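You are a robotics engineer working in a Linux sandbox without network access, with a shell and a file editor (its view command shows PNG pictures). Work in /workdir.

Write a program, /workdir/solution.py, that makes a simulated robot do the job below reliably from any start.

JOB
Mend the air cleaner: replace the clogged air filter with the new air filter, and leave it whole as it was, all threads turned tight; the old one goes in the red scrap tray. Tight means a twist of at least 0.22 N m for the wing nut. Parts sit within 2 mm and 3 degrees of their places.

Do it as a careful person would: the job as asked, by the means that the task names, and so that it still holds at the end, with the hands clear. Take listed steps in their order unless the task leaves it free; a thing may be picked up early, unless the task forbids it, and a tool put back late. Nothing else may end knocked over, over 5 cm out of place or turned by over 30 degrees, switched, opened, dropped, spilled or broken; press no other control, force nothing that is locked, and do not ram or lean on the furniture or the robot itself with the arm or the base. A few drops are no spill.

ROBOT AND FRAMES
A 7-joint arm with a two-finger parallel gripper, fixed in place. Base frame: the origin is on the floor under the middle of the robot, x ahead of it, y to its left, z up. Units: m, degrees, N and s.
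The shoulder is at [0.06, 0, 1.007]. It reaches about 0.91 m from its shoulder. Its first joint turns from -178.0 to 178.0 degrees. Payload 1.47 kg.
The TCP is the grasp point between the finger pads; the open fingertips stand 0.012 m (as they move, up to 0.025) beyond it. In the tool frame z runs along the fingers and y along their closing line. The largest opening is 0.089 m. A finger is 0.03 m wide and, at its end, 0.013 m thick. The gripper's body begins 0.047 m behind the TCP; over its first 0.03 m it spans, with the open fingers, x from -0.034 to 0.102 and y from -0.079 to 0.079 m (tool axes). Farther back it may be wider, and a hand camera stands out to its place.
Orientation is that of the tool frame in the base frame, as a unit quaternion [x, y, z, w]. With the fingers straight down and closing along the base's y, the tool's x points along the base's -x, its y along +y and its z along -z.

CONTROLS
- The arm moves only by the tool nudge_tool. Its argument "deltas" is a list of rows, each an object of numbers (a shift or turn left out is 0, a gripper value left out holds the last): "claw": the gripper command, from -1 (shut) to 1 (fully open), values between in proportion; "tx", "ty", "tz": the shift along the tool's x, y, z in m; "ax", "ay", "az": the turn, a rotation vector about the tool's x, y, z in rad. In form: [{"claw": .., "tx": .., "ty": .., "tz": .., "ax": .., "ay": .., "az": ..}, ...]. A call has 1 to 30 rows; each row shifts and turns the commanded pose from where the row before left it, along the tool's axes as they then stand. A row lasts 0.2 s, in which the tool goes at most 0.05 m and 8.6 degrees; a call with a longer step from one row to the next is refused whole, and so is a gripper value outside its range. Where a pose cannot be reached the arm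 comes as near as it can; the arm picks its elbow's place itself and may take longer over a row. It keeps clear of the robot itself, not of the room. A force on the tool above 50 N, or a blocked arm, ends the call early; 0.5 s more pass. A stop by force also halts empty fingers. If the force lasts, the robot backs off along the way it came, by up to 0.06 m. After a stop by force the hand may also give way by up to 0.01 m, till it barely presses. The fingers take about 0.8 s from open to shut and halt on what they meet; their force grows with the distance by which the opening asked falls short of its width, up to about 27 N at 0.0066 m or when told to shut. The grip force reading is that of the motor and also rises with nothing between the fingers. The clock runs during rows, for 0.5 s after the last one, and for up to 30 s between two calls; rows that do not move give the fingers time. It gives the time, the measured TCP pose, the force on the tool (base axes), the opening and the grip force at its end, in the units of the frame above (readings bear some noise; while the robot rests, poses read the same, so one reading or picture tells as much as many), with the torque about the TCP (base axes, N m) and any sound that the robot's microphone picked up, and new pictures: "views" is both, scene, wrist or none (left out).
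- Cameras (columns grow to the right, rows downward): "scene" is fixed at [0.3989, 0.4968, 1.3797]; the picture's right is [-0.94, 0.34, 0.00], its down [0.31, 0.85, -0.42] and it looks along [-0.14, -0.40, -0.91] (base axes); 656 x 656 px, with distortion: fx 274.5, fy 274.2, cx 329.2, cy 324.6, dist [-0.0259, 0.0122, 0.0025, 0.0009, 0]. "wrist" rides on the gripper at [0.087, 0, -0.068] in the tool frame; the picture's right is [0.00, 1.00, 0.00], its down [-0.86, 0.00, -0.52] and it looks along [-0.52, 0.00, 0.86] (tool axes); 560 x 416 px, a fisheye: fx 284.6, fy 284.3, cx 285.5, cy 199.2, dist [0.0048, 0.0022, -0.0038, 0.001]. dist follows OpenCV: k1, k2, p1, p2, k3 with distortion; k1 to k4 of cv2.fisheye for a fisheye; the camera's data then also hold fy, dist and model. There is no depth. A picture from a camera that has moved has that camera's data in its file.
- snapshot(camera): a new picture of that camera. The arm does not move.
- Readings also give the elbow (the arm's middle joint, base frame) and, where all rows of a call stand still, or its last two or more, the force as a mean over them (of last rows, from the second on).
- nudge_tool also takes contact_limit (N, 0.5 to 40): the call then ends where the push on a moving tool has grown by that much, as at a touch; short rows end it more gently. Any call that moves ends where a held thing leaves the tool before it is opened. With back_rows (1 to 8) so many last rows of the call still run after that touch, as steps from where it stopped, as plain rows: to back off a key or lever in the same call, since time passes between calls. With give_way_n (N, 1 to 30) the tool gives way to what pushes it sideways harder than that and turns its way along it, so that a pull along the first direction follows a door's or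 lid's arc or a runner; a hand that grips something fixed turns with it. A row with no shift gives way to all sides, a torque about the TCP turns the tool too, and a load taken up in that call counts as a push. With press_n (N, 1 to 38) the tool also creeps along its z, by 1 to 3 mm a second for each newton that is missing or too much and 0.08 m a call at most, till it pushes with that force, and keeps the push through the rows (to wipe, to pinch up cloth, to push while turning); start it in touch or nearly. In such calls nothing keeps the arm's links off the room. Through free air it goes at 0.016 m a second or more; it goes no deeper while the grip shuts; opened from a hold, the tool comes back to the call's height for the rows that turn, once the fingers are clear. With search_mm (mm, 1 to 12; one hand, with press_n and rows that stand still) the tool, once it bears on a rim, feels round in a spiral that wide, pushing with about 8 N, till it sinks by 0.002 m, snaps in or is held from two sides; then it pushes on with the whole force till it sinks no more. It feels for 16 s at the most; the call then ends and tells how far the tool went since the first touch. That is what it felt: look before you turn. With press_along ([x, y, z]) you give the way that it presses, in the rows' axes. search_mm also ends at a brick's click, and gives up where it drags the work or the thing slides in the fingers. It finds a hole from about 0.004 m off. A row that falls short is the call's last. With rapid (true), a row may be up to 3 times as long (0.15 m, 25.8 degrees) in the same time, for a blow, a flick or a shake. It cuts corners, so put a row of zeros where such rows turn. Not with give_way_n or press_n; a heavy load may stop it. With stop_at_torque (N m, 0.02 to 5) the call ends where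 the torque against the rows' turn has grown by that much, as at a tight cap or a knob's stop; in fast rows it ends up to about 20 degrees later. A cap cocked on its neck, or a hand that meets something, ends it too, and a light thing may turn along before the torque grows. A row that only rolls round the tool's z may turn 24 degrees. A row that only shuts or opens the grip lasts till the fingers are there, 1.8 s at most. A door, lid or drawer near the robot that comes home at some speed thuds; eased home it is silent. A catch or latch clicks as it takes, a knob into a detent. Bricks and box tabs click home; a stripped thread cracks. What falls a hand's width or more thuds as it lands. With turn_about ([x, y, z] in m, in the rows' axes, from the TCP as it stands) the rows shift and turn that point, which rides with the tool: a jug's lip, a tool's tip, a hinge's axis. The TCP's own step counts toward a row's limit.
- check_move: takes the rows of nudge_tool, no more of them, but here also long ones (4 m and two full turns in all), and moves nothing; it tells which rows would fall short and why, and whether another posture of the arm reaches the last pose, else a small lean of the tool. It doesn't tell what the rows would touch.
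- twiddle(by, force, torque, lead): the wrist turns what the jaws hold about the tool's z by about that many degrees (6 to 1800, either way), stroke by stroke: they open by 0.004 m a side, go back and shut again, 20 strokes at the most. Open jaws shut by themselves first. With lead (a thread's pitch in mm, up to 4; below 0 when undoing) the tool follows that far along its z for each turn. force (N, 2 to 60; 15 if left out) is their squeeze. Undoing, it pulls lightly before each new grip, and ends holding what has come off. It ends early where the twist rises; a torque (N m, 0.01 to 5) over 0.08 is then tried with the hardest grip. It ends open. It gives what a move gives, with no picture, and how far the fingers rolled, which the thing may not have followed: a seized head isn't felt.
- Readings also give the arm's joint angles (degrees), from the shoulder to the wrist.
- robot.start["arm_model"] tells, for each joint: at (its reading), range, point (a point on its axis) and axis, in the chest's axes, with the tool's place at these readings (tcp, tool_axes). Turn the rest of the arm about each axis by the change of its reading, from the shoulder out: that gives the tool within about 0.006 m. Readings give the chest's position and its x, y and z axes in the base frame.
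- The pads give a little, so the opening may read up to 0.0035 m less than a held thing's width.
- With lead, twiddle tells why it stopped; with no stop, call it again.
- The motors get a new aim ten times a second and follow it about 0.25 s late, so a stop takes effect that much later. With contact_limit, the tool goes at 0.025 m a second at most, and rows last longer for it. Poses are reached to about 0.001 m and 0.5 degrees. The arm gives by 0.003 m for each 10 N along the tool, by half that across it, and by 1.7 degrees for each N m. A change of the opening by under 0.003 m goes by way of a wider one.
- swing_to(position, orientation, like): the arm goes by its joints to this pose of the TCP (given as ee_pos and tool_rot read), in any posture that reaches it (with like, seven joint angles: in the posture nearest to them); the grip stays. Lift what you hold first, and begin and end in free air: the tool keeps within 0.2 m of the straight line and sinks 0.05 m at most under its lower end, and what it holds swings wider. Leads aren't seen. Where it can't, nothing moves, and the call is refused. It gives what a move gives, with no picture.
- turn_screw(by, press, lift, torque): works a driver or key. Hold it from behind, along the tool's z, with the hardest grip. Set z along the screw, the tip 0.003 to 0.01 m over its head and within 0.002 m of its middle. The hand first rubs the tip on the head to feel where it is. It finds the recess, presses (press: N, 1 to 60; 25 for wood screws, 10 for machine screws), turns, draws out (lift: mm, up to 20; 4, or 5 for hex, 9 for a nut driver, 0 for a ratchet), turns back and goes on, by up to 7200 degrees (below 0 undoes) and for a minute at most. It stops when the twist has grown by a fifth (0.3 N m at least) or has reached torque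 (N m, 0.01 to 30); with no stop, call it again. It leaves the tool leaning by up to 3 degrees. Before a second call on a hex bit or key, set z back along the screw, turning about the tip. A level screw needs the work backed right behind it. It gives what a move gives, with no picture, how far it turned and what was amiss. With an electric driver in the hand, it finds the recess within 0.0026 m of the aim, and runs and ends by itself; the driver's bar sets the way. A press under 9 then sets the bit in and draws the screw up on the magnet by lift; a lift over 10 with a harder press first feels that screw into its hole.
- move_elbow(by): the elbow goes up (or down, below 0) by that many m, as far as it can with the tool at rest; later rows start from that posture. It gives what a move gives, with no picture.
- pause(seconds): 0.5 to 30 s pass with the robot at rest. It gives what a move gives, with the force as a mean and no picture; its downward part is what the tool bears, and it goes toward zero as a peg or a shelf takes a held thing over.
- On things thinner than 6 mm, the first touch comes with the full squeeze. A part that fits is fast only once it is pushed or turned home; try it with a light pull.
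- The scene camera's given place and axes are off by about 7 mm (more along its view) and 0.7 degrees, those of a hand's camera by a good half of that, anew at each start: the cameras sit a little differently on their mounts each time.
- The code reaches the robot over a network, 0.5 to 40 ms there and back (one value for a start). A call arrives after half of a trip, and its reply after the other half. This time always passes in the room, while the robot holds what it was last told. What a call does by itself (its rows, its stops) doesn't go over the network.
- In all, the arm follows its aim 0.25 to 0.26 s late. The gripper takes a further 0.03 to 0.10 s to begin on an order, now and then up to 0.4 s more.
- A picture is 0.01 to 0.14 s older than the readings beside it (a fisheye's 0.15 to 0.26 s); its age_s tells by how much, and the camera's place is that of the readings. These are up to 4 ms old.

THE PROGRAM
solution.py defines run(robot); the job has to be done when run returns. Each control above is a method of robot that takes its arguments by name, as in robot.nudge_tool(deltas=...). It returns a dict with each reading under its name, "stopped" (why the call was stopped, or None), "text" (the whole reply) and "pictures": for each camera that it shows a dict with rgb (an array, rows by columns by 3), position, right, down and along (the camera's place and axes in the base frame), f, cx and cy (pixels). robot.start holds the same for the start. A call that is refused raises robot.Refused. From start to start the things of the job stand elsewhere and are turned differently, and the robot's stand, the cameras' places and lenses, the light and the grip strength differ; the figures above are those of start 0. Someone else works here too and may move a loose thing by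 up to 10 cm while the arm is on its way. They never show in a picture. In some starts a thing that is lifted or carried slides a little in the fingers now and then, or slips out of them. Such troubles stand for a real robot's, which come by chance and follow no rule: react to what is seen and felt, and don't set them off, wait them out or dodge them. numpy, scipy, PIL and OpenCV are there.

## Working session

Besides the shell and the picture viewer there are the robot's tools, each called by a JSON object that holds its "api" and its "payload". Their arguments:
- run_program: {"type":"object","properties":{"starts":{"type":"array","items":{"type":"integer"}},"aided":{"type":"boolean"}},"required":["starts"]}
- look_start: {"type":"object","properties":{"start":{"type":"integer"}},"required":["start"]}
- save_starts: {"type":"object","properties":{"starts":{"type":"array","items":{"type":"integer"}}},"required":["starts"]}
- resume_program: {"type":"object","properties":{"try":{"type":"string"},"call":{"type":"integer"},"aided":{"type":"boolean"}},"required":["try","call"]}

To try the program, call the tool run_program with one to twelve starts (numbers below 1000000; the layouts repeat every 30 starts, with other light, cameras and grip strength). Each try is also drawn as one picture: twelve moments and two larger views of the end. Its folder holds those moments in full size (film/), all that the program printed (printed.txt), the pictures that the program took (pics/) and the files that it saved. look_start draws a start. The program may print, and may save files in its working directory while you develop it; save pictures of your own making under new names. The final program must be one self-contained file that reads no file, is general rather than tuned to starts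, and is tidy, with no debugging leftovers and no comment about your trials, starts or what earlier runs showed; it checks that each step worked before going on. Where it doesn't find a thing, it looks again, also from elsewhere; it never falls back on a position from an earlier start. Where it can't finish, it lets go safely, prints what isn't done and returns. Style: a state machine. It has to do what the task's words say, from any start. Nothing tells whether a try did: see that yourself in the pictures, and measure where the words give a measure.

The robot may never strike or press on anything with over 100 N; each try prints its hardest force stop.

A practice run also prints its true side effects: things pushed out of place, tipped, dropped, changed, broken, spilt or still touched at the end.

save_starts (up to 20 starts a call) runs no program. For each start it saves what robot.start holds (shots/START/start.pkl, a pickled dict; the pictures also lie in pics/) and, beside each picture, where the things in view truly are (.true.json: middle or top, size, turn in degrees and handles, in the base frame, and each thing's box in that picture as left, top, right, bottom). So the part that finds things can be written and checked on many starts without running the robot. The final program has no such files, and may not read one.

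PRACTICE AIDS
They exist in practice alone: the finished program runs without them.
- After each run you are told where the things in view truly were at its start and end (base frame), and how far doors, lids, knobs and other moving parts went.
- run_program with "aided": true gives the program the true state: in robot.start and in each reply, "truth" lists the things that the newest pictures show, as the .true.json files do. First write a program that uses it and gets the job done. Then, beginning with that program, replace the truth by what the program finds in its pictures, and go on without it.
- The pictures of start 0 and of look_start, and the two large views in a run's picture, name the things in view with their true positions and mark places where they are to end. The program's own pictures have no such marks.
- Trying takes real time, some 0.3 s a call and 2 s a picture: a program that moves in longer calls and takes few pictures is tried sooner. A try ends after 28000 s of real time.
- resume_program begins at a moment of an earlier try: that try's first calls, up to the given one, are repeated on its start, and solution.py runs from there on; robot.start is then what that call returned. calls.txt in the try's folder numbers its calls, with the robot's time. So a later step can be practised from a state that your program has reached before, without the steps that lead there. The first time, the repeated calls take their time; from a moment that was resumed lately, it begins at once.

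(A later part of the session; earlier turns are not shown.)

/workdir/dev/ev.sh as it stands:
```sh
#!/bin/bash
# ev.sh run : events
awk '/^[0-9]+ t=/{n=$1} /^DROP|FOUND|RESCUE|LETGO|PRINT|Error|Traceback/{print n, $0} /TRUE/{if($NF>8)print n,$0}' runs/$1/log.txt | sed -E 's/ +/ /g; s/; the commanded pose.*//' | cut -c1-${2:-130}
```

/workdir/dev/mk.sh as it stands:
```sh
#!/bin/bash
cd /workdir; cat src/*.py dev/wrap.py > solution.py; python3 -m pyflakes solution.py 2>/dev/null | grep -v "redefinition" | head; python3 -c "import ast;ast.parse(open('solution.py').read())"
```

```bash
cd /workdir; cat src/70_job.py; cat dev/wrap.py
```

```text
# ---------------------------------------------------------------- the job

UNDO, DO_UP = -1, 1
STROKE_END = 90.0
ON_HUB, PINCH_GAP = 0.0342, 0.008
NEXT_STEP = {
    (OLD_FILTER, LID, WING_NUT): "unscrew",
    (OLD_FILTER, LID): "remove_cover",
    (OLD_FILTER,): "scrap_old",
    (): "fit_filter",
    (NEW_FILTER,): "fit_cover",
    (NEW_FILTER, LID): "start_nut",
    (NEW_FILTER, LID, WING_NUT): "tighten",
}


class Job:
    """The state machine: each state is a method that does one step, checks it and names the next."""

    def __init__(self, robot):
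        self.robot, self.arm = robot, Arm(robot)
        self.cleaner = self.tray = self.hands = None
        self.views = []
        self.stack = (OLD_FILTER, LID, WING_NUT)
        self.part = None
        self.tight_z = None

    def run(self):
        state, visits, troubles = "survey", Counter(), Counter()
        while state != "done":
            visits[state] += 1
            if visits[state] > 24 or max(troubles.values(), default=0) > 3:
                names = ", ".join(kind.name for kind in self.stack) or "nothing"
                print(f"Not done: stopped at the step '{state}'. On the cleaner: {names}.")
                return
            try:
                state = getattr(self, state)()
            except (Trouble, self.robot.Refused) as trouble:
                print(f"{state}: {trouble}")
                troubles[self.stack, self.part, str(trouble)] += 1
                if self.hands:
                    self.let_go(isinstance(trouble, Slip))
                state = "recover" if self.part else state
        print("The air cleaner is mended.")

    def let_go(self, slipped):
        """Puts down what the fingers hold, on a free place or else where it is, and takes the hand up."""
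        hands = self.hands
        for step in (hands.lift, hands.park, hands.lower, hands.withdraw):
            try:
                if step == hands.withdraw or (hands.holding() and not slipped):
                    step()
            except (Trouble, self.robot.Refused) as trouble:
                print(f"{step.__name__}: {trouble}")
                slipped = isinstance(trouble, Slip)

    def restack(self, stack):
        """Records what is on the cleaner and gives the step that follows from it."""
        self.stack = stack
        parts = [solid + (kind.seat - BENCH_Z) * UP for kind in stack for solid in kind.solids]
        self.hands.bench.put("cleaner", BASE + parts, self.cleaner)
        return NEXT_STEP[stack]

    def take_on(self, kind):
        """Makes a part the one in work; it no longer counts as being on the cleaner."""
        self.part = kind
        self.hands.places.setdefault(kind, self.hands.axis)
        self.restack(tuple(other for other in self.stack if other is not kind))

    def survey(self):
        """Finds the scrap tray with the scene camera, and the cleaner beside it with the hand's camera."""
        arm = self.arm
        scene = View(self.robot.snapshot(camera="scene")["pictures"]["scene"])
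        guesses = [place for score, place, _ in find_trays(scene, arm.shoulder, 0.95, 3)
                   if score > 0.35 and 0.3 < flat(place, arm.shoulder) < 0.9]
        guesses += [arm.shoulder + 0.55 * heading(deg) for deg in (0, 40, 80, 120, -40, -80, -120)]
        arm.go(at(arm.pos, max(arm.pos[2], 1.12)))
        for guess in guesses:
            bearing = arm.bearing(guess)
            arm.swing(arm.within_reach(at(guess, 1.10) - 0.055 * heading(bearing), bearing, 22), bearing, 22)
            self.views = [arm.look()]
            score, tray, yaw = find_trays(self.views[0], guess, 0.4)[0]
            self.cleaner = find_cleaner(self.views[0], tray) if score > 0.6 else None
            if self.cleaner is not None:
                self.tray = np.array([tray[0], tray[1], yaw])
                return "measure"
        raise Trouble("the air cleaner is not in sight")

    def measure(self):
        """Looks at the cleaner from all round, which fixes its axis and how the camera sits on the hand."""
        arm, views = self.arm, []
        for z, roll in ((1.02, 0), (0.96, 130), (0.90, 90), (0.90, 0), (0.90, -90), (0.96, -130)):
            point, az = at(self.cleaner, z), arm.bearing(self.cleaner) - roll
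            lean = arm.least_lean(point, az)
            arm.go(arm.within_reach(point, az, lean), az, lean)
            views.append(arm.look())

        def place(values, view, part):
            view.remount(values[:6])
            return turn(UP, values[8 if part is PLATE else 9]), at(values[6:8], BENCH_Z if part is PLATE else WING_NUT.seat)

        spread = [0.004] * 3 + [0.007] * 3 + [0.01, 0.01, 5, 10]
        rough, _ = fit(place, [(view, PLATE) for view in views], [0] * 6 + [*self.cleaner, 0], spread, (12, 6, 3))
        nut = best_standing(views[3], NUT, [[*rough[6:8], yaw] for yaw in range(0, 180, 30)], WING_NUT.seat, 0.4)
        if nut is None:
            raise Trouble("the wing nut does not show on the cleaner")
        sights = [(view, part) for view in views for part in (PLATE, NUT)]
        values, agrees = fit(place, sights, [*rough[:9], nut[2]], spread, (5, 3, 2, 2))
        if agrees < 0.6:
            raise Trouble("the views of the cleaner do not agree")
        arm.mount, self.cleaner = values[:6], values[6:9]
        self.views += views
        for view in self.views:
            view.remount(arm.mount)
        return "chart"

    def chart(self):
        """Charts the bench from the views so far, with the tray and the new filter on it."""
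        axis = at(self.cleaner, 0)
        bench = Bench(axis, self.cleaner[2])
        self.hands = Handler(self.arm, axis, bench)
        self.hands.note(SCRAP_TRAY, self.tray)
        self.restack(self.stack)
        bench.chart(self.views)
        for view in self.views[1:]:
            pose = find_part(NEW_FILTER, view, bench, axis, 0.4)
            if pose is not None:
                self.hands.note(NEW_FILTER, pose)
                break
        else:
            self.hands.locate(NEW_FILTER)
        bench.chart(self.views)
        return "unscrew"

    def nut_on_stud(self):
        """The height and the wings' azimuth of the nut on the stud, or None. Glare may call for a second look."""
        arm, axis = self.arm, self.hands.axis
        first = np.clip(arm.roll_at(axis, arm.az), -MAX_ROLL, MAX_ROLL)
        for roll in (first, first - np.copysign(70, first)):
            self.hands.travel(at(axis, 0.915), arm.bearing(axis) - roll, 0)
            if arm.gap < 0.04:
                arm.open(0.05)
            seen = find_on_axis(WING_NUT, arm.look(), axis)
            if seen is not None:
                return seen
        return None

    def pinch_nut(self, sense):
        """Pinches the wings of the nut on the stud, the wrist at the start of a stroke; gives the TCP's height."""
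        arm, axis = self.arm, self.hands.axis
        seen = self.nut_on_stud()
        if seen is None:
            raise Trouble("the wing nut is not on the stud")
        z, wings = seen
        az = arm.bearing(axis) - sense * (wrap(sense * arm.roll_at(axis, wings) + 50, 180) - 50)
        arm.go(at(axis, 0.915), az, 0)
        arm.open(PINCH_GAP)
        arm.settle(at(axis, z + ON_HUB + 0.012), az, 0)
        met = arm.feel(at(axis, z + ON_HUB - 0.004), az, 0, 2.0, step=0.001)
        if not met or abs(arm.pos[2] - z - ON_HUB) > 0.003:
            raise Trouble("the fingertips did not come down on the nut's hub")
        height = arm.pos[2] + 0.001
        self.regrip(height, az)
        return height

    def regrip(self, height, az):
        self.arm.settle(at(self.hands.axis, height), az, 0, 0.0006)
        self.arm.shut()
        if abs(self.arm.gap - BY_WINGS.width) > 0.002:
            raise Trouble("the fingers did not close on the nut's wings")

    def next_stroke(self, sense, height):
        """Lets go of the wings, rolls back by half a turn and pinches them again."""
        az = self.arm.az + 180 * sense
        self.arm.open(0.05)
        self.arm.roll(-180 * sense)
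        self.regrip(height, az)

    def stroke_left(self, sense):
        return STROKE_END - sense * self.arm.roll_at(self.hands.axis, self.arm.az)

    def nut_is_caught(self):
        """Tries the pinched nut with a light pull."""
        arm, start = self.arm, self.arm.pos[2]
        for pulls in range(1, 7):
            arm.rows([{"tz": -0.0015}])
            if arm.weight() > 3.0:
                arm.rows([{"tz": 0.0015 * pulls}])
                return True
            if arm.pos[2] > start + 0.003:
                break
        return False

    def unscrew(self):
        arm, hands = self.arm, self.hands
        self.take_on(WING_NUT)
        height = self.pinch_nut(UNDO)
        self.tight_z = self.tight_z or height
        for strokes in range(24):
            if height > self.tight_z + 0.004 and not self.nut_is_caught():
                hands.hold = Hold(WING_NUT, BY_WINGS, np.array([0, 0, ON_HUB + 0.001]), 0.0)
                hands.lift()
                hands.note(WING_NUT, hands.park())
                return "remove_cover"
            if strokes:
                self.next_stroke(UNDO, height)
            stroke, near_end = self.stroke_left(UNDO), height > self.tight_z + 0.003
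            stopped = arm.roll(-stroke, stop_at_torque=0.25) if near_end else arm.roll(-stroke)
            if not near_end and (stopped or arm.gap > BY_WINGS.width + 0.003):
                raise Trouble("the wings slipped in the fingers")
            height += PITCH * (stroke - self.stroke_left(UNDO)) / 360
        raise Trouble("the wing nut does not come off")

    def is_seated(self, kind):
        """Whether a picture shows the part in its place on the cleaner."""
        if kind is WING_NUT:
            return self.nut_on_stud() is not None
        seen = find_on_axis(kind, self.hands.view_from(self.hands.axis), self.hands.axis)
        return seen is not None and abs(seen[0] - kind.seat) < 0.0035

    def is_scrapped(self, rot, foot):
        """Whether the clogged filter, lying so, is wholly in the tray."""
        tray = self.hands.places[SCRAP_TRAY]
        corners = (BARREL @ rot.T + foot - at(tray, TRAY_FLOOR)) @ turn(UP, tray[2])
        return corners[:, 2].min() < 0.007 and (abs(corners[:, :2]) < [TRAY_X + 0.003, TRAY_Y + 0.003]).all()

    def remove_cover(self):
        hands = self.hands
        self.take_on(LID)
        if not self.is_seated(LID):
            raise Trouble("the cover is not on its seat")
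        _, az, lean = hands.parking(LID)
        hands.grasp(LID, at(hands.axis, LID.seat), az, lean)
        hands.note(LID, hands.park())
        return "scrap_old"

    def scrap_old(self):
        hands = self.hands
        self.take_on(OLD_FILTER)
        if not self.is_seated(OLD_FILTER):
            raise Trouble("the clogged filter is not on its seat")
        _, az, lean = hands.stance(OLD_FILTER, at(hands.places[SCRAP_TRAY], TRAY_FLOOR)[None])
        hands.grasp(OLD_FILTER, at(hands.axis, OLD_FILTER.seat), az, lean)
        hands.scrap()
        view = self.arm.look()
        hands.bench.mark(OLD_FILTER, view)
        if view.sample(view.marks, ring(0.022, FILTER_H)[0] + hands.places[OLD_FILTER]).mean() < 0.4:
            raise Trouble("the clogged filter does not stand where it was set down")
        return self.scrapped()

    def scrapped(self):
        self.hands.bench.put("scrap", [turned((0.04, 0), (0.04, 0.076))], self.hands.places[OLD_FILTER])
        return "fit_filter"

    def fit_part(self, kind):
        self.take_on(kind)
        self.hands.pick(kind)
        self.hands.insert()
        return self.restack(self.stack + (kind,))

    def fit_filter(self):
        return self.fit_part(NEW_FILTER)

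    def fit_cover(self):
        return self.fit_part(LID)

    def start_nut(self):
        arm, hands = self.arm, self.hands
        self.take_on(WING_NUT)
        hands.pick(WING_NUT)
        if abs(hands.hold.lean) > 2:
            raise Trouble("the wing nut must be taken anew with the hand upright")
        az = arm.bearing(hands.axis) + 140
        hands.carry(at(hands.axis, STUD_TOP), az, 0)
        hands.travel(hands.tcp_for(at(hands.axis, STUD_TOP + 0.015), az), az, 0)
        for offset in SEARCH[:7]:
            hands.check_hold()
            arm.settle(hands.tcp_for(at(hands.axis + offset, STUD_TOP + 0.009), az), az, 0)
            if not arm.feel(hands.tcp_for(at(hands.axis + offset, STUD_TOP - 0.004), az), az, 0, 2.0, step=0.001):
                raise Trouble("the wing nut did not meet the stud")
            arm.rows([{"tz": 0.001}])
            arm.roll(280, step=12, stop_at_torque=0.2)
            if self.nut_is_caught():
                hands.release()
                return self.restack(self.stack + (WING_NUT,))
            arm.go(arm.pos + 0.008 * UP)
        raise Trouble("the wing nut does not take the thread")

    def tighten(self):
        arm = self.arm
        height = self.pinch_nut(DO_UP)
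        for _ in range(24):
            stroke = self.stroke_left(DO_UP)
            while self.stroke_left(DO_UP) > 5:
                step = 22.5 if height > self.tight_z + 0.0015 else 8
                if not arm.roll(self.stroke_left(DO_UP), step, stop_at_torque=0.2):
                    break
                if self.snug():
                    arm.open(0.03)
                    return "inspect"
            height = max(height - PITCH * stroke / 360, self.tight_z)
            self.next_stroke(DO_UP, height)
        raise Trouble("the wing nut does not get tight")

    def snug(self):
        """Turns on by small steps while the nut resists, and tells whether it became tight."""
        arm = self.arm
        for steps in range(1, 11):
            arm.roll(5)
            twist = arm.twist()
            if twist > TIGHT:
                return True
            if twist < 0.1 and steps >= 3:
                break
        return False

    def inspect(self):
        seen = self.nut_on_stud()
        if seen is None or seen[0] > WING_NUT.seat + 0.002:
            raise Trouble("the wing nut is not down on the cover")
        self.hands.rise()
        return "done"

    def recover(self):
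        """Finds out where the part in work is, and takes it up and sets it right if it has fallen."""
        hands, kind = self.hands, self.part
        self.take_on(kind)
        hands.bench.things.pop(kind, None)
        if flat(hands.places[kind], hands.axis) < 0.08 and self.is_seated(kind):
            return self.restack(self.stack + (kind,))
        rot, foot, stands = hands.search(kind)
        if kind is OLD_FILTER and self.is_scrapped(rot, foot):
            return self.scrapped()
        if kind is not OLD_FILTER and stands:
            return NEXT_STEP[self.stack]
        hands.rescue(kind, rot, foot)
        (hands.scrap if kind is OLD_FILTER else hands.park)()
        return "recover"


def run(robot):
    Job(robot).run()


# ---- development logging
import pickle as _pk, traceback as _tb, inspect as _ins, time as _time
_log=open('log.txt','w'); _views=[]; _n=[0]; _truth={}
def _say(*a): print(*a,file=_log,flush=True)
def _f(v,k=1e3,d=1): return '['+' '.join(f'{x*k:.{d}f}' for x in v)+']'
def _stack(): return '/'.join(f.function for f in _ins.stack(0)[2:12][::-1] if f.function not in('run','rows','call','<module>','_call','_run_code','_run_module_code','run_path','_run_module_as_main','_look','_fit','<listcomp>','_lift2','_rel2','_carry2'))
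_c=Arm.call
def _call(self,control,**k):
    r=_c(self,control,**k); n=self.now; _n[0]+=1
    d=k.get('deltas'); o={a:b for a,b in k.items() if a not in('deltas','position','orientation','like')}
    _say(f"{_n[0]+1} t={n['t']} {_stack()} {len(d) if d else control} {o or ''} p={_f(self.pos)} az={wrap(self.az):.1f} L={self.lean:.1f} gap={self.gap*1e3:.1f} ff={n['finger_force']} F={_f(n.get('mean force',n['contact_force']),1)} Tz={n['ft_torque'][2]} q3={n['joint angles'][2]:.0f} q7={n['joint angles'][6]:.0f}",('STOP '+r[:90]) if r else '', ('HEARD '+str(n['heard'])) if n.get('heard') else '')
    if n.get('truth') and k.get('views'):
        for t in n['truth']:
            if t['name'] in('wing nut','air cleaner cover','new air filter','clogged air filter','red scrap tray'):
                s=(tuple(t['centre']),t['yaw'],t['tilt'])
                rel=self.rot.T@(np.array(t['centre'])-self.pos); held=np.linalg.norm(rel)<.05 and n['finger_force']>5
                if _truth.get(t['name'])!=s: _truth[t['name']]=s; _say('   HELD' if held else '   TRUE',t['name'],_f(rel) if held else _f(t['centre'],d=0),'yaw',t['yaw'],'tilt',t['tilt'])
    return r
Arm.call=_call
_l=Arm.look
def _look(self):
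    v=_l(self); _views.append(dict(call=_n[0]+1,where=_stack(),picture=v.picture,fingers=v.fingers,mount=self.mount,pos=self.pos,rot=self.rot,gap=self.gap,truth=self.now.get('truth'))); return v
Arm.look=_look
_fit0=fit
def fit(place,sights,guess,spread,reaches):
    x,q=_fit0(place,sights,guess,spread,reaches)
    if q>.3 and 'find_fallen' not in _stack(): _say('   fit','/'.join(_stack().split('/')[-2:]),np.round(x,4).tolist(),round(q,2))
    return x,q
_ff=find_fallen
def find_fallen(kind,views,bench,around):
    r=_ff(kind,views,bench,around); c=r[1]+r[0]@kind.middle
    for d in _views[-3:]: d['drop']=(kind.name,around,{getattr(k,'name',k):s for k,s in bench.things.items()})
    _say('   FOUND',kind.name,_f(c,d=0),'tilt',round(np.degrees(np.arccos(np.clip(r[0][2,2],-1,1)))),'toward',round(azimuth(r[0][:,2])),'merit',round(r[2],2),'from axis',round(flat(c,bench.grid.middle)*1e3)); return r
_lift=Handler.lift
def _lift2(self):
    h=self.hold
    if h.fallen: _say('   RESCUE',h.kind.name,'grip',h.kind.grips.index(h.grip),'against',round(h.lean),'lean',round(self.arm.lean),'gap',round(self.arm.gap*1e3,1))
    return _lift(self)
Handler.lift=_lift2
_rel=Handler.release
def _rel2(self):
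    if self.hold.fallen: _say('   LETGO lean',round(self.arm.lean),'of',round(self.hold.lean))
    return _rel(self)
Handler.release=_rel2
_print=print
def print(*a,**k):
    if 'file' not in k: _say('   PRINT',*a)
    if 'file' in k or not ('test drop' in a[0]): _print(*a,**k)
def run(robot):
    job=Job(robot)
    try: job.run()
    except Exception: _say(_tb.format_exc()); print(_tb.format_exc()[-400:])
    finally:
        for v in _views: v['picture']={k:x for k,x in v['picture'].items() if k!='rgb'}
        _pk.dump(dict(views=_views,cleaner=job.cleaner,mount=job.arm.mount,bench=job.hands and (job.hands.bench.like,job.hands.bench.unlike)),open('log.pkl','wb'))
```

```bash
cd /workdir; dev/mk.sh; ls runs | tail -3; wc -l solution.py
```

```text
033_start93
034_start93
035_start93
1773 solution.py
```

{"api": "run_program", "payload": {"starts": [94,95,96,97,98,99,100,101,102,103,104,105], "aided": true}}

```text
start 94: the program ran to its end; ended at 713 s after 414 calls; force stops 0; side effects: none; picture: runs/036_start94/film.png
truly, at the start (base frame, m): new air filter middle [0.193, 0.538, 0.775], turned -105.0 degrees; air cleaner cover middle [0.322, 0.435, 0.814], turned -45.0 degrees; wing nut middle [0.322, 0.435, 0.851], turned -45.0 degrees; scrap top [0.437, 0.285, 0.744], turned -43.0 degrees; oil plunger middle [0.019, 0.646, 0.756], turned -45.0 degrees; rotor screw middle [-0.008, 0.673, 0.755], turned -45.0 degrees; rotor screw middle [-0.034, 0.699, 0.755], turned -45.0 degrees; short socket wrench middle [0.092, 0.757, 0.807], turned 45.0 degrees
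truly, at the end (base frame, m): air cleaner cover middle [0.321, 0.434, 0.814], turned -45.0 degrees; wing nut middle [0.322, 0.435, 0.851], turned -35.0 degrees; clogged air filter middle [0.439, 0.29, 0.779], turned -45.0 degrees; scrap top [0.437, 0.285, 0.744], turned -43.0 degrees; air cleaner leaflet middle [0.423, 0.61, 0.873], turned -47.0 degrees; red scrap tray middle [0.437, 0.285, 0.756], turned -43.0 degrees; short socket wrench middle [0.092, 0.757, 0.807], turned 45.0 degrees; oil plunger middle [0.019, 0.646, 0.756], turned -45.0 degrees; rotor screw middle [-0.008, 0.673, 0.755], turned -45.0 degrees
tighten: a part slipped out of the fingers
The air cleaner is mended.

start 95: the program ran to its end; ended at 623 s after 364 calls; force stops 0; side effects: none; picture: runs/036_start95/film.png
truly, at the start (base frame, m): new air filter middle [0.645, 0.305, 0.775], turned 160.0 degrees; air cleaner cover middle [0.527, 0.414, 0.814], turned 135.0 degrees; wing nut middle [0.527, 0.414, 0.851], turned 135.0 degrees; scrap top [0.422, 0.554, 0.744], turned 148.0 degrees; air cleaner leaflet middle [0.357, 0.244, 0.873], turned 135.0 degrees; red scrap tray middle [0.422, 0.554, 0.756], turned 148.0 degrees
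truly, at the end (base frame, m): air cleaner cover middle [0.526, 0.414, 0.814], turned 136.0 degrees; wing nut middle [0.527, 0.414, 0.851], turned -51.0 degrees; clogged air filter middle [0.425, 0.556, 0.779], turned 135.0 degrees; scrap top [0.422, 0.554, 0.744], turned 148.0 degrees; red scrap tray middle [0.422, 0.554, 0.756], turned 148.0 degrees; air cleaner leaflet middle [0.357, 0.244, 0.873], turned 135.0 degrees; short socket wrench middle [0.757, 0.092, 0.807], turned -135.0 degrees; oil plunger middle [0.83, 0.202, 0.756], turned 135.0 degrees
The air cleaner is mended.

start 96: the program ran to its end; ended at 644 s after 380 calls; force stops 0; side effects: none; picture: runs/036_start96/film.png
truly, at the start (base frame, m): new air filter middle [0.769, 0.02, 0.775], turned 178.0 degrees; air cleaner cover middle [0.704, 0.166, 0.814], turned 135.0 degrees; wing nut middle [0.704, 0.166, 0.851], turned 135.0 degrees; scrap top [0.583, 0.284, 0.744], turned 122.0 degrees; air cleaner leaflet middle [0.562, -0.017, 0.873], turned 135.0 degrees
truly, at the end (base frame, m): air cleaner cover middle [0.704, 0.167, 0.814], turned 136.0 degrees; wing nut middle [0.704, 0.166, 0.851], turned -80.0 degrees; clogged air filter middle [0.584, 0.29, 0.779], turned 120.0 degrees; scrap top [0.583, 0.284, 0.744], turned 122.0 degrees; air cleaner leaflet middle [0.562, -0.017, 0.873], turned 135.0 degrees; red scrap tray middle [0.583, 0.284, 0.756], turned 122.0 degrees; short socket wrench middle [0.933, -0.155, 0.807], turned -135.0 degrees
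The air cleaner is mended.

start 97: the program ran to its end; ended at 781 s after 453 calls; force stops 0; side effects: none; picture: runs/036_start97/film.png
truly, at the start (base frame, m): new air filter middle [0.687, -0.44, 0.775], turned 115.0 degrees; air cleaner cover middle [0.615, -0.28, 0.814], turned 90.0 degrees; wing nut middle [0.615, -0.28, 0.851], turned 90.0 degrees; scrap top [0.607, -0.099, 0.744], turned 100.0 degrees; red scrap tray middle [0.607, -0.099, 0.756], turned 100.0 degrees
truly, at the end (base frame, m): air cleaner cover middle [0.615, -0.281, 0.814], turned 147.0 degrees; wing nut middle [0.615, -0.28, 0.851], turned 63.0 degrees; clogged air filter middle [0.615, -0.099, 0.779], turned 74.0 degrees; scrap top [0.607, -0.099, 0.744], turned 100.0 degrees; red scrap tray middle [0.607, -0.099, 0.756], turned 100.0 degrees; air cleaner leaflet middle [0.395, -0.394, 0.873], turned 89.0 degrees; short socket wrench middle [0.55, -0.67, 0.807], turned -180.0 degrees; oil plunger middle [0.68, -0.644, 0.756], turned 90.0 degrees; rotor screw middle [0.68, -0.682, 0.755], turned 90.0 degrees
fit_filter: a part slipped out of the fingers
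fit_cover: a part slipped out of the fingers
The air cleaner is mended.

start 98: the program ran to its end; ended at 660 s after 402 calls; force stops 0; side effects: none; picture: runs/036_start98/film.png
truly, at the start (base frame, m): new air filter middle [0.115, -0.68, 0.775], turned 25.0 degrees; air cleaner cover middle [0.272, -0.598, 0.814], turned 45.0 degrees; scrap top [0.401, -0.449, 0.744], turned 61.0 degrees; air cleaner leaflet middle [0.111, -0.429, 0.873], turned 46.0 degrees; red scrap tray middle [0.401, -0.449, 0.756], turned 61.0 degrees
truly, at the end (base frame, m): air cleaner cover middle [0.272, -0.598, 0.814], turned 45.0 degrees; wing nut middle [0.272, -0.598, 0.851], turned -161.0 degrees; clogged air filter middle [0.399, -0.451, 0.779], turned 45.0 degrees; scrap top [0.401, -0.449, 0.744], turned 61.0 degrees; air cleaner leaflet middle [0.111, -0.429, 0.873], turned 46.0 degrees; red scrap tray middle [0.401, -0.449, 0.756], turned 61.0 degrees
The air cleaner is mended.

start 99: the program ran to its end; ended at 668 s after 398 calls; force stops 0; side effects: none; picture: runs/036_start99/film.png
truly, at the start (base frame, m): new air filter middle [0.71, -0.389, 0.775], turned -12.0 degrees; air cleaner cover middle [0.615, -0.23, 0.814], turned 90.0 degrees; wing nut middle [0.615, -0.23, 0.851], turned 90.0 degrees; scrap top [0.622, -0.03, 0.744], turned 108.0 degrees; air cleaner leaflet middle [0.388, -0.243, 0.873], turned 88.0 degrees; red scrap tray middle [0.622, -0.03, 0.756], turned 108.0 degrees
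truly, at the end (base frame, m): air cleaner cover middle [0.614, -0.23, 0.814], turned 90.0 degrees; wing nut middle [0.615, -0.23, 0.851], turned -111.0 degrees; clogged air filter middle [0.625, -0.036, 0.779], turned 120.0 degrees; scrap top [0.622, -0.03, 0.744], turned 108.0 degrees; air cleaner leaflet middle [0.388, -0.243, 0.873], turned 88.0 degrees; red scrap tray middle [0.622, -0.03, 0.756], turned 108.0 degrees; short socket wrench middle [0.55, -0.62, 0.807], turned 180.0 degrees; oil plunger middle [0.68, -0.594, 0.756], turned 90.0 degrees; rotor screw middle [0.68, -0.632, 0.755], turned 90.0 degrees
The air cleaner is mended.

start 100: the program ran to its end; ended at 756 s after 449 calls; force stops 0; side effects: none; picture: runs/036_start100/film.png
truly, at the start (base frame, m): new air filter middle [0.783, 0.119, 0.775], turned -130.0 degrees; air cleaner cover middle [0.668, 0.202, 0.814], turned 135.0 degrees; wing nut middle [0.668, 0.202, 0.851], turned 135.0 degrees; scrap top [0.537, 0.325, 0.744], turned 146.0 degrees; air cleaner leaflet middle [0.491, 0.051, 0.873], turned 137.0 degrees
truly, at the end (base frame, m): air cleaner cover middle [0.668, 0.202, 0.814], turned 136.0 degrees; wing nut middle [0.668, 0.202, 0.851], turned -76.0 degrees; clogged air filter middle [0.543, 0.329, 0.779], turned 165.0 degrees; scrap top [0.537, 0.325, 0.744], turned 146.0 degrees; air cleaner leaflet middle [0.491, 0.051, 0.873], turned 137.0 degrees; red scrap tray middle [0.537, 0.325, 0.756], turned 146.0 degrees
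fit_cover: the cover does not stand in sight
The air cleaner is mended.

start 101: the program ran to its end; ended at 2132 s after 930 calls; force stops 0; side effects: none; picture: runs/036_start101/film.png
truly, at the start (base frame, m): new air filter middle [0.401, 0.614, 0.775], turned -28.0 degrees; air cleaner cover middle [0.23, 0.615, 0.814], turned 180.0 degrees; wing nut middle [0.23, 0.615, 0.851], turned 180.0 degrees; scrap top [0.051, 0.606, 0.744], turned -175.0 degrees; air cleaner leaflet middle [0.23, 0.374, 0.873], turned 180.0 degrees
truly, at the end (base frame, m): air cleaner cover middle [0.23, 0.615, 0.814], turned 178.0 degrees; wing nut middle [0.23, 0.615, 0.851], turned 161.0 degrees; clogged air filter middle [0.05, 0.611, 0.779], turned -90.0 degrees; scrap top [0.052, 0.606, 0.744], turned -175.0 degrees; air cleaner leaflet middle [0.23, 0.374, 0.873], turned 180.0 degrees; red scrap tray middle [0.052, 0.606, 0.756], turned -175.0 degrees; short socket wrench middle [0.62, 0.55, 0.807], turned -90.0 degrees; oil plunger middle [0.594, 0.68, 0.756], turned 180.0 degrees
unscrew: the wing nut is not in the fingers
recover: the wing nut is not in the fingers
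start_nut: a part slipped out of the fingers
start_nut: a part slipped out of the fingers
recover: a part slipped out of the fingers
The air cleaner is mended.

start 102: the program ran to its end; ended at 723 s after 418 calls; force stops 0; side effects: none; picture: runs/036_start102/film.png
truly, at the start (base frame, m): new air filter middle [0.113, 0.572, 0.775], turned 168.0 degrees; air cleaner cover middle [0.32, 0.535, 0.814], turned 0.0 degrees; wing nut middle [0.32, 0.535, 0.851], turned 0.0 degrees; scrap top [0.504, 0.507, 0.744], turned -2.0 degrees; short socket wrench middle [-0.07, 0.6, 0.807], turned 90.0 degrees; oil plunger middle [-0.044, 0.47, 0.756], turned 0.0 degrees; rotor screw middle [-0.082, 0.47, 0.755], turned 0.0 degrees; rotor screw middle [-0.118, 0.47, 0.755], turned 0.0 degrees; rotor screw middle [-0.154, 0.47, 0.755], turned 0.0 degrees; oil filter leaflet middle [-0.27, 0.776, 0.873], turned 0.0 degrees
truly, at the end (base frame, m): air cleaner cover middle [0.319, 0.535, 0.814], turned 0.0 degrees; wing nut middle [0.32, 0.535, 0.851], turned 151.0 degrees; clogged air filter middle [0.504, 0.515, 0.779], turned 15.0 degrees; scrap top [0.504, 0.507, 0.744], turned -2.0 degrees; air cleaner leaflet middle [0.326, 0.766, 0.873], turned -1.0 degrees; red scrap tray middle [0.504, 0.507, 0.756], turned -2.0 degrees; short socket wrench middle [-0.07, 0.6, 0.807], turned 90.0 degrees; oil plunger middle [-0.044, 0.47, 0.756], turned 0.0 degrees
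start_nut: a part slipped out of the fingers
The air cleaner is mended.

start 103: the program ran to its end; ended at 662 s after 389 calls; force stops 0; side effects: none; picture: runs/036_start103/film.png
truly, at the start (base frame, m): new air filter middle [0.77, 0.1, 0.775], turned -166.0 degrees; air cleaner cover middle [0.633, 0.308, 0.814], turned 135.0 degrees; wing nut middle [0.633, 0.308, 0.851], turned 135.0 degrees; scrap top [0.505, 0.421, 0.744], turned 124.0 degrees; air cleaner leaflet middle [0.481, 0.146, 0.873], turned 136.0 degrees
truly, at the end (base frame, m): air cleaner cover middle [0.632, 0.308, 0.814], turned 133.0 degrees; wing nut middle [0.633, 0.308, 0.851], turned -65.0 degrees; clogged air filter middle [0.504, 0.424, 0.779], turned 135.0 degrees; scrap top [0.505, 0.421, 0.744], turned 124.0 degrees; air cleaner leaflet middle [0.481, 0.146, 0.873], turned 136.0 degrees; red scrap tray middle [0.505, 0.421, 0.756], turned 124.0 degrees; short socket wrench middle [0.863, -0.014, 0.807], turned -135.0 degrees
The air cleaner is mended.

start 104: the program ran to its end; ended at 683 s after 408 calls; force stops 0; side effects: none; picture: runs/036_start104/film.png
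truly, at the start (base frame, m): new air filter middle [0.603, -0.36, 0.775], turned 55.0 degrees; air cleaner cover middle [0.665, -0.18, 0.814], turned 90.0 degrees; wing nut middle [0.665, -0.18, 0.851], turned 90.0 degrees; scrap top [0.644, -0.011, 0.744], turned 109.0 degrees; air cleaner leaflet middle [0.424, -0.18, 0.873], turned 90.0 degrees
truly, at the end (base frame, m): air cleaner cover middle [0.665, -0.18, 0.814], turned 89.0 degrees; wing nut middle [0.665, -0.18, 0.851], turned -111.0 degrees; clogged air filter middle [0.644, -0.009, 0.779], turned 90.0 degrees; scrap top [0.644, -0.011, 0.744], turned 109.0 degrees; red scrap tray middle [0.644, -0.011, 0.756], turned 109.0 degrees; air cleaner leaflet middle [0.424, -0.18, 0.873], turned 90.0 degrees; short socket wrench middle [0.6, -0.57, 0.807], turned 180.0 degrees
The air cleaner is mended.

start 105: the program ran to its end; ended at 683 s after 397 calls; force stops 0; side effects: none; picture: runs/036_start105/film.png
truly, at the start (base frame, m): new air filter middle [0.749, 0.038, 0.775], turned -130.0 degrees; air cleaner cover middle [0.668, 0.202, 0.814], turned 135.0 degrees; wing nut middle [0.668, 0.202, 0.851], turned 135.0 degrees; scrap top [0.538, 0.35, 0.744], turned 126.0 degrees; red scrap tray middle [0.538, 0.35, 0.756], turned 126.0 degrees
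truly, at the end (base frame, m): air cleaner cover middle [0.668, 0.201, 0.814], turned 131.0 degrees; wing nut middle [0.668, 0.202, 0.851], turned -71.0 degrees; clogged air filter middle [0.532, 0.346, 0.779], turned 135.0 degrees; scrap top [0.538, 0.35, 0.744], turned 126.0 degrees; air cleaner leaflet middle [0.526, 0.0, 0.873], turned 135.0 degrees; red scrap tray middle [0.538, 0.35, 0.756], turned 126.0 degrees; oil plunger middle [0.972, -0.01, 0.756], turned 135.0 degrees
fit_filter: a part slipped out of the fingers
start_nut: a part slipped out of the fingers
The air cleaner is mended.
```

```bash
cd /workdir; for s in 94 97 100 101 102 105; do echo == $s; dev/ev.sh 036_start$s 170; done
```

```text
== 94
299 PRINT tighten: a part slipped out of the fingers
414 PRINT The air cleaner is mended.
== 97
196 PRINT fit_filter: a part slipped out of the fingers
260 PRINT fit_cover: a part slipped out of the fingers
453 PRINT The air cleaner is mended.
== 100
239 PRINT fit_cover: the cover does not stand in sight
248 FOUND cover [765 -80 768] tilt 0 toward -143 merit 0.78 from axis 299
449 PRINT The air cleaner is mended.
== 101
121 TRUE wing nut [141 674 746] yaw -132.0 tilt 123
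121 PRINT unscrew: the wing nut is not in the fingers
138 FOUND wing nut [140 675 747] tilt 128 toward 139 merit 0.82 from axis 107
144 FOUND wing nut [141 674 747] tilt 122 toward 138 merit 0.8 from axis 106
150 RESCUE wing nut grip 1 against -5 lean -5 gap 13.3
161 LETGO lean 5 of -5
168 TRUE wing nut [360 538 747] yaw 88.0 tilt 90
172 FOUND wing nut [359 538 747] tilt 90 toward 1 merit 0.63 from axis 151
180 RESCUE wing nut grip 1 against 5 lean 5 gap 9.1
191 LETGO lean 10 of 5
198 TRUE wing nut [449 537 747] yaw 148.0 tilt 90
202 FOUND wing nut [447 536 747] tilt 90 toward 60 merit 0.74 from axis 232
210 RESCUE wing nut grip 1 against 10 lean 10 gap 9.9
219 LETGO lean 10 of 10
226 TRUE wing nut [416 537 747] yaw 129.0 tilt 90
230 FOUND wing nut [414 537 747] tilt 90 toward 45 merit 0.67 from axis 201
239 RESCUE wing nut grip 1 against 10 lean 10 gap 12.4
250 LETGO lean 5 of 10
255 TRUE wing nut [336 588 747] yaw 46.0 tilt 90
259 FOUND wing nut [335 588 747] tilt 90 toward -44 merit 0.8 from axis 109
266 RESCUE wing nut grip 1 against 10 lean 10 gap 12.5
277 LETGO lean 10 of 10
282 TRUE wing nut [-53 670 747] yaw -164.0 tilt 90
286 FOUND wing nut [-54 670 747] tilt 90 toward 106 merit 0.87 from axis 289
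293 RESCUE wing nut grip 1 against 5 lean 5 gap 9.2
304 LETGO lean 5 of 5
309 TRUE wing nut [-50 625 747] yaw -129.0 tilt 90
313 FOUND wing nut [-51 625 747] tilt 90 toward 141 merit 0.88 from axis 280
320 RESCUE wing nut grip 1 against 85 lean -5 gap 38.0
323 TRUE wing nut [-60 644 747] yaw -18.0 tilt 90
323 PRINT recover: the wing nut is not in the fingers
332 FOUND wing nut [-61 644 747] tilt 90 toward -108 merit 0.79 from axis 292
337 RESCUE wing nut grip 1 against 0 lean 0 gap 8.9
347 LETGO lean -5 of 0
352 TRUE wing nut [-39 590 747] yaw -31.0 tilt 90
356 FOUND wing nut [-40 590 747] tilt 90 toward -121 merit 0.83 from axis 271
364 RESCUE wing nut grip 1 against 0 lean 0 gap 15.8
375 LETGO lean 0 of 0
380 TRUE wing nut [311 545 747] yaw -24.0 tilt 90
384 FOUND wing nut [309 544 747] tilt 90 toward -114 merit 0.82 from axis 107
392 RESCUE wing nut grip 1 against 30 lean 30 gap 9.3
403 LETGO lean 5 of 30
408 TRUE wing nut [324 629 747] yaw 179.0 tilt 90
412 FOUND wing nut [324 629 747] tilt 90 toward 89 merit 0.85 from axis 95
419 RESCUE wing nut grip 1 against 5 lean 5 gap 12.8
428 LETGO lean -10 of 5
433 TRUE wing nut [-67 548 747] yaw 167.0 tilt 90
437 FOUND wing nut [-69 547 747] tilt 90 toward 78 merit 0.82 from axis 306
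445 RESCUE wing nut grip 1 against 85 lean -5 gap 37.6
457 LETGO lean 60 of 85
467 FOUND wing nut [-50 597 749] tilt 0 toward 39 merit 0.69 from axis 279
475 RESCUE wing nut grip 0 against 0 lean 0 gap 3.0
486 LETGO lean 0 of 0
497 FOUND wing nut [356 543 749] tilt 0 toward 105 merit 0.73 from axis 146
505 RESCUE wing nut grip 0 against 0 lean 0 gap 3.7
517 LETGO lean 0 of 0
649 PRINT start_nut: a part slipped out of the fingers
673 PRINT start_nut: a part slipped out of the fingers
676 TRUE wing nut [523 555 747] yaw -100.0 tilt 90
680 FOUND wing nut [521 555 750] tilt 70 toward -3 merit 0.73 from axis 298
689 RESCUE wing nut grip 1 against -15 lean -15 gap 15.1
695 PRINT recover: a part slipped out of the fingers
698 TRUE wing nut [415 541 746] yaw -87.0 tilt 123
702 FOUND wing nut [415 541 747] tilt 124 toward -177 merit 0.84 from axis 200
709 RESCUE wing nut grip 1 against -5 lean -5 gap 14.3
720 LETGO lean -5 of -5
726 TRUE wing nut [361 548 747] yaw -158.0 tilt 90
730 FOUND wing nut [360 546 747] tilt 90 toward 113 merit 0.8 from axis 148
738 RESCUE wing nut grip 1 against 0 lean 0 gap 13.2
749 LETGO lean 0 of 0
756 TRUE wing nut [445 548 747] yaw -77.0 tilt 90
760 FOUND wing nut [444 548 747] tilt 90 toward -167 merit 0.61 from axis 225
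768 RESCUE wing nut grip 1 against 85 lean -6 gap 11.8
780 LETGO lean 50 of 85
930 PRINT The air cleaner is mended.
== 102
268 PRINT start_nut: a part slipped out of the fingers
418 PRINT The air cleaner is mended.
== 105
191 PRINT fit_filter: a part slipped out of the fingers
238 PRINT start_nut: a part slipped out of the fingers
397 PRINT The air cleaner is mended.
```

```bash
cd /workdir; diff src_v3/17_parts.py src/17_parts.py; diff src_v3/60_hands.py src/60_hands.py; dev/f.sh 036_start94 290 312 190
```

```text
62c62
<     rocks: float = 0.0          # the tilt from which it may be let go
---
>     rests: tuple = ()           # the tilts at which it lies still, each with its play and the cost of leaving it so
80a81,85
>     def toll(self, upright, lean):
>         """What it costs to let go of the part at one lean of the hand, if it is upright at another."""
>         offs = [(abs(abs(upright - lean) - tilt), play, cost) for tilt, play, cost in self.rests]
>         return LEAN_COST * lean ** 2 + min(cost + 0.0005 * off + 0.005 * max(off - play, 0) for off, play, cost in offs)
> 
85c90,91
< BY_RIM = tuple(Grip(0.003, 0.022, 0.005, (120, 180), beside=side * 0.0505, corner=-0.009) for side in (-1, 1))
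---
> BY_RIM = tuple(Grip(0.006, 0.034, bite, leans, beside=side * 0.05, corner=-0.009)
>                for side in (-1, 1) for bite, leans in ((0.006, (120, 140)), (0.013, (140, 180))))
88,91c94,97
< WING_NUT = Kind("wing nut", [turned((WING_R, 0), (WING_R, NUT_H))], NUT, 0.65, 0.842, 25, (BY_WINGS, BY_WING_TIPS))
< LID = Kind("cover", [DOME, KNOB], COVER, 0.56, 0.787, 35, (BY_KNOB, *BY_RIM))
< NEW_FILTER = Kind("new filter", [BARREL], FILTER, 0.55, 0.754, 22, (BY_BARREL,))
< OLD_FILTER = Kind("clogged filter", [BARREL], FILTER, 0.45, 0.754, 180, (BY_BARREL,))
---
> WING_NUT = Kind("wing nut", [turned((WING_R, 0), (WING_R, NUT_H))], NUT, 0.65, 0.842, [(0, 25, 0)], (BY_WINGS, BY_WING_TIPS))
> LID = Kind("cover", [DOME, KNOB], COVER, 0.56, 0.787, [(0, 45, 0), (180, 20, 0.25)], (BY_KNOB, *BY_RIM))
> NEW_FILTER = Kind("new filter", [BARREL], FILTER, 0.55, 0.754, [(0, 22, 0), (90, 5, 0.08)], (BY_BARREL,))
> OLD_FILTER = Kind("clogged filter", [BARREL], FILTER, 0.45, 0.754, [(0, 45, 0), (90, 45, 0)], (BY_BARREL,))
36c36
<     return np.where(clear > 0.015, 3 * np.maximum(FOREARM_R + 0.005 - clear, 0), np.inf)
---
>     return np.where(clear > FOREARM_R - 0.015, 2 * np.maximum(FOREARM_R + 0.005 - clear, 0), np.inf)
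46c46
<         self.tried = []         # the hand's poses at the grasps that have not led on
---
>         self.tried = []         # the poses at the grasps and the free places that have not led on
73,75c73,77
<         for lean in sorted(WIDE_LEANS, key=lambda lean: abs(lean - hold.lean)) if fallen else [hold.lean] if hold else LEANS:
<             cost = abs(lean) * (0.01 if kind is WING_NUT and not hold else 0.0006)
<             cost += 0.004 * max(abs(lean - hold.lean) - kind.rocks, 0) if fallen else 0
---
>         if fallen:
>             leans = sorted((kind.toll(hold.lean, lean), lean) for lean in WIDE_LEANS)
>         else:
>             leans = [(0.0, hold.lean)] if hold else [(abs(lean) * (0.01 if kind is WING_NUT else 0.0006), lean) for lean in LEANS]
>         for cost, lean in leans:
95c97
<         """A free place that is near the cleaner and in easy reach."""
---
>         """A free place that is near the cleaner and in easy reach, with no other part under the way to it."""
101a104,107
>         for other in {NEW_FILTER, LID} & set(self.bench.things) - {kind}:
>             way = self.axis + np.linspace(0, 1, 15)[:, None, None] * (spots - self.axis)
>             passing = np.linalg.norm((way - self.places[other])[..., :2], axis=-1).min(0)
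>             margins -= 0.4 * np.maximum(kind.radius + other.radius - passing, 0)
259,260c265,266
<                     left = max(abs(against - np.clip(against, -30, 70)) - kind.rocks, 0)
<                     cost = 0.0005 * (abs(lean) + misfit) + 0.0001 * abs(against) + (0.0025 * left if misfit < 25 else 0.04)
---
>                     toll = min(kind.toll(against, after) for after in range(-30, 61, 5)) if misfit < 25 else 0.06
>                     cost = LEAN_COST * lean ** 2 + 0.0005 * misfit + toll
361a368,369
>         if abs(arm.lean) > 37:
>             self.travel(at(arm.pos, self.cruise()), arm.az, np.clip(arm.lean, -30, 35))
389a398
>         self.tried.append((foot, down(az, lean)))
390a400
>         self.tried.pop()
290 pinch_nut/nut_on_stud/look 1 p=[321.1 434.6 914.1] az=-81.2 L=-0.2 gap=50.2 F=[-0.1 -0.2 -0.3] q3=33 q7=146 
291 pinch_nut/go 27 p=[322.2 433.9 914.4] az=98.8 L=-0.3 gap=50.2 F=[0.2 0.1 -0.0] q3=56 q7=-27 
292 pinch_nut/open 2 p=[322.1 433.9 914.5] az=98.8 L=-0.2 gap=8.7 F=[0.2 0.1 -0.0] q3=56 q7=-27 
293 pinch_nut/settle/go 3 p=[320.8 434.7 891.6] az=98.8 L=-0.1 gap=8.7 F=[0.3 0.2 -0.1] q3=55 q7=-26 
294 pinch_nut/settle 3 p=[322.0 434.6 892.7] az=98.8 L=-0.1 gap=8.7 F=[-0.1 -0.4 0.2] q3=55 q7=-26 
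295 pinch_nut/feel 16 {cl: 2.0} p=[321.7 435.7 881.2] az=98.8 L=0.0 gap=3.1 F=[-1.2 -0.3 0.9] q3=54 q7=-25 STOP row 16: touch
296 pinch_nut/regrip/settle 3 p=[321.7 435.7 881.2] az=98.9 L=0.1 gap=3.6 F=[-2.6 1.2 0.0] q3=54 q7=-25 
297 pinch_nut/regrip/settle 3 p=[321.7 435.5 881.2] az=98.9 L=0.3 gap=3.5 F=[-1.8 5.1 0.2] q3=54 q7=-25 
298 pinch_nut/regrip/settle 3 p=[321.7 435.3 881.4] az=98.9 L=0.5 gap=3.5 F=[-0.6 6.7 -0.7] q3=54 q7=-26 
299 pinch_nut/regrip/settle 3 p=[322.5 433.9 882.2] az=98.8 L=0.4 gap=8.0 F=[-1.8 4.0 -2.4] q3=54 q7=-26 STOP row 3: the held thing left the tool
300 withdraw/open 2 p=[322.4 434.0 882.3] az=98.9 L=0.4 gap=23.1 F=[0.1 0.1 -0.0] q3=54 q7=-26 
301 withdraw/rise/feel 6 {cl: 12.0} p=[322.1 432.8 908.0] az=98.8 L=0.4 gap=23.1 F=[-0.2 0.1 -0.1] q3=56 q7=-28 
302 withdraw/rise/go/go 4 p=[322.1 433.0 939.9] az=98.9 L=0.4 gap=23.1 F=[0.1 -0.2 -0.1] q3=58 q7=-30 
303 is_seated/nut_on_stud/travel/feel 5 {cl: 5.0} p=[321.5 435.8 913.8] az=98.9 L=0.0 gap=23.1 F=[-0.4 0.1 -0.6] q3=56 q7=-28 
304 is_seated/nut_on_stud/open 2 p=[321.5 435.8 913.5] az=98.9 L=-0.4 gap=50.0 F=[-0.1 -0.2 -0.1] q3=56 q7=-27 
305 is_seated/nut_on_stud/look 1 p=[321.6 435.8 913.5] az=98.9 L=-0.4 gap=50.0 F=[0.1 -0.1 0.1] q3=56 q7=-27 
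306 pinch_nut/nut_on_stud/look 1 p=[321.5 435.8 913.5] az=98.9 L=-0.4 gap=50.0 F=[-0.0 -0.0 -0.3] q3=56 q7=-27 
307 pinch_nut/go 3 p=[321.0 434.6 915.8] az=98.9 L=0.3 gap=50.0 F=[-0.4 0.0 -0.1] q3=56 q7=-28 
308 pinch_nut/open 2 p=[321.3 434.5 915.7] az=98.9 L=0.3 gap=7.6 F=[-0.1 -0.1 0.2] q3=56 q7=-28 
309 pinch_nut/settle/go 3 p=[321.5 433.4 892.3] az=98.8 L=0.3 gap=7.6 F=[0.0 -0.0 -0.1] q3=54 q7=-27 
310 pinch_nut/settle 3 p=[322.4 434.5 892.9] az=98.8 L=0.3 gap=7.6 F=[0.1 0.1 -0.2] q3=54 q7=-27 
311 pinch_nut/settle 3 p=[322.4 434.4 892.9] az=98.8 L=0.3 gap=7.6 F=[0.2 -0.2 -0.1] q3=54 q7=-27 
312 pinch_nut/settle 3 p=[321.0 434.2 893.9] az=98.8 L=0.3 gap=7.6 F=[0.3 0.3 0.3] q3=55 q7=-27 
```

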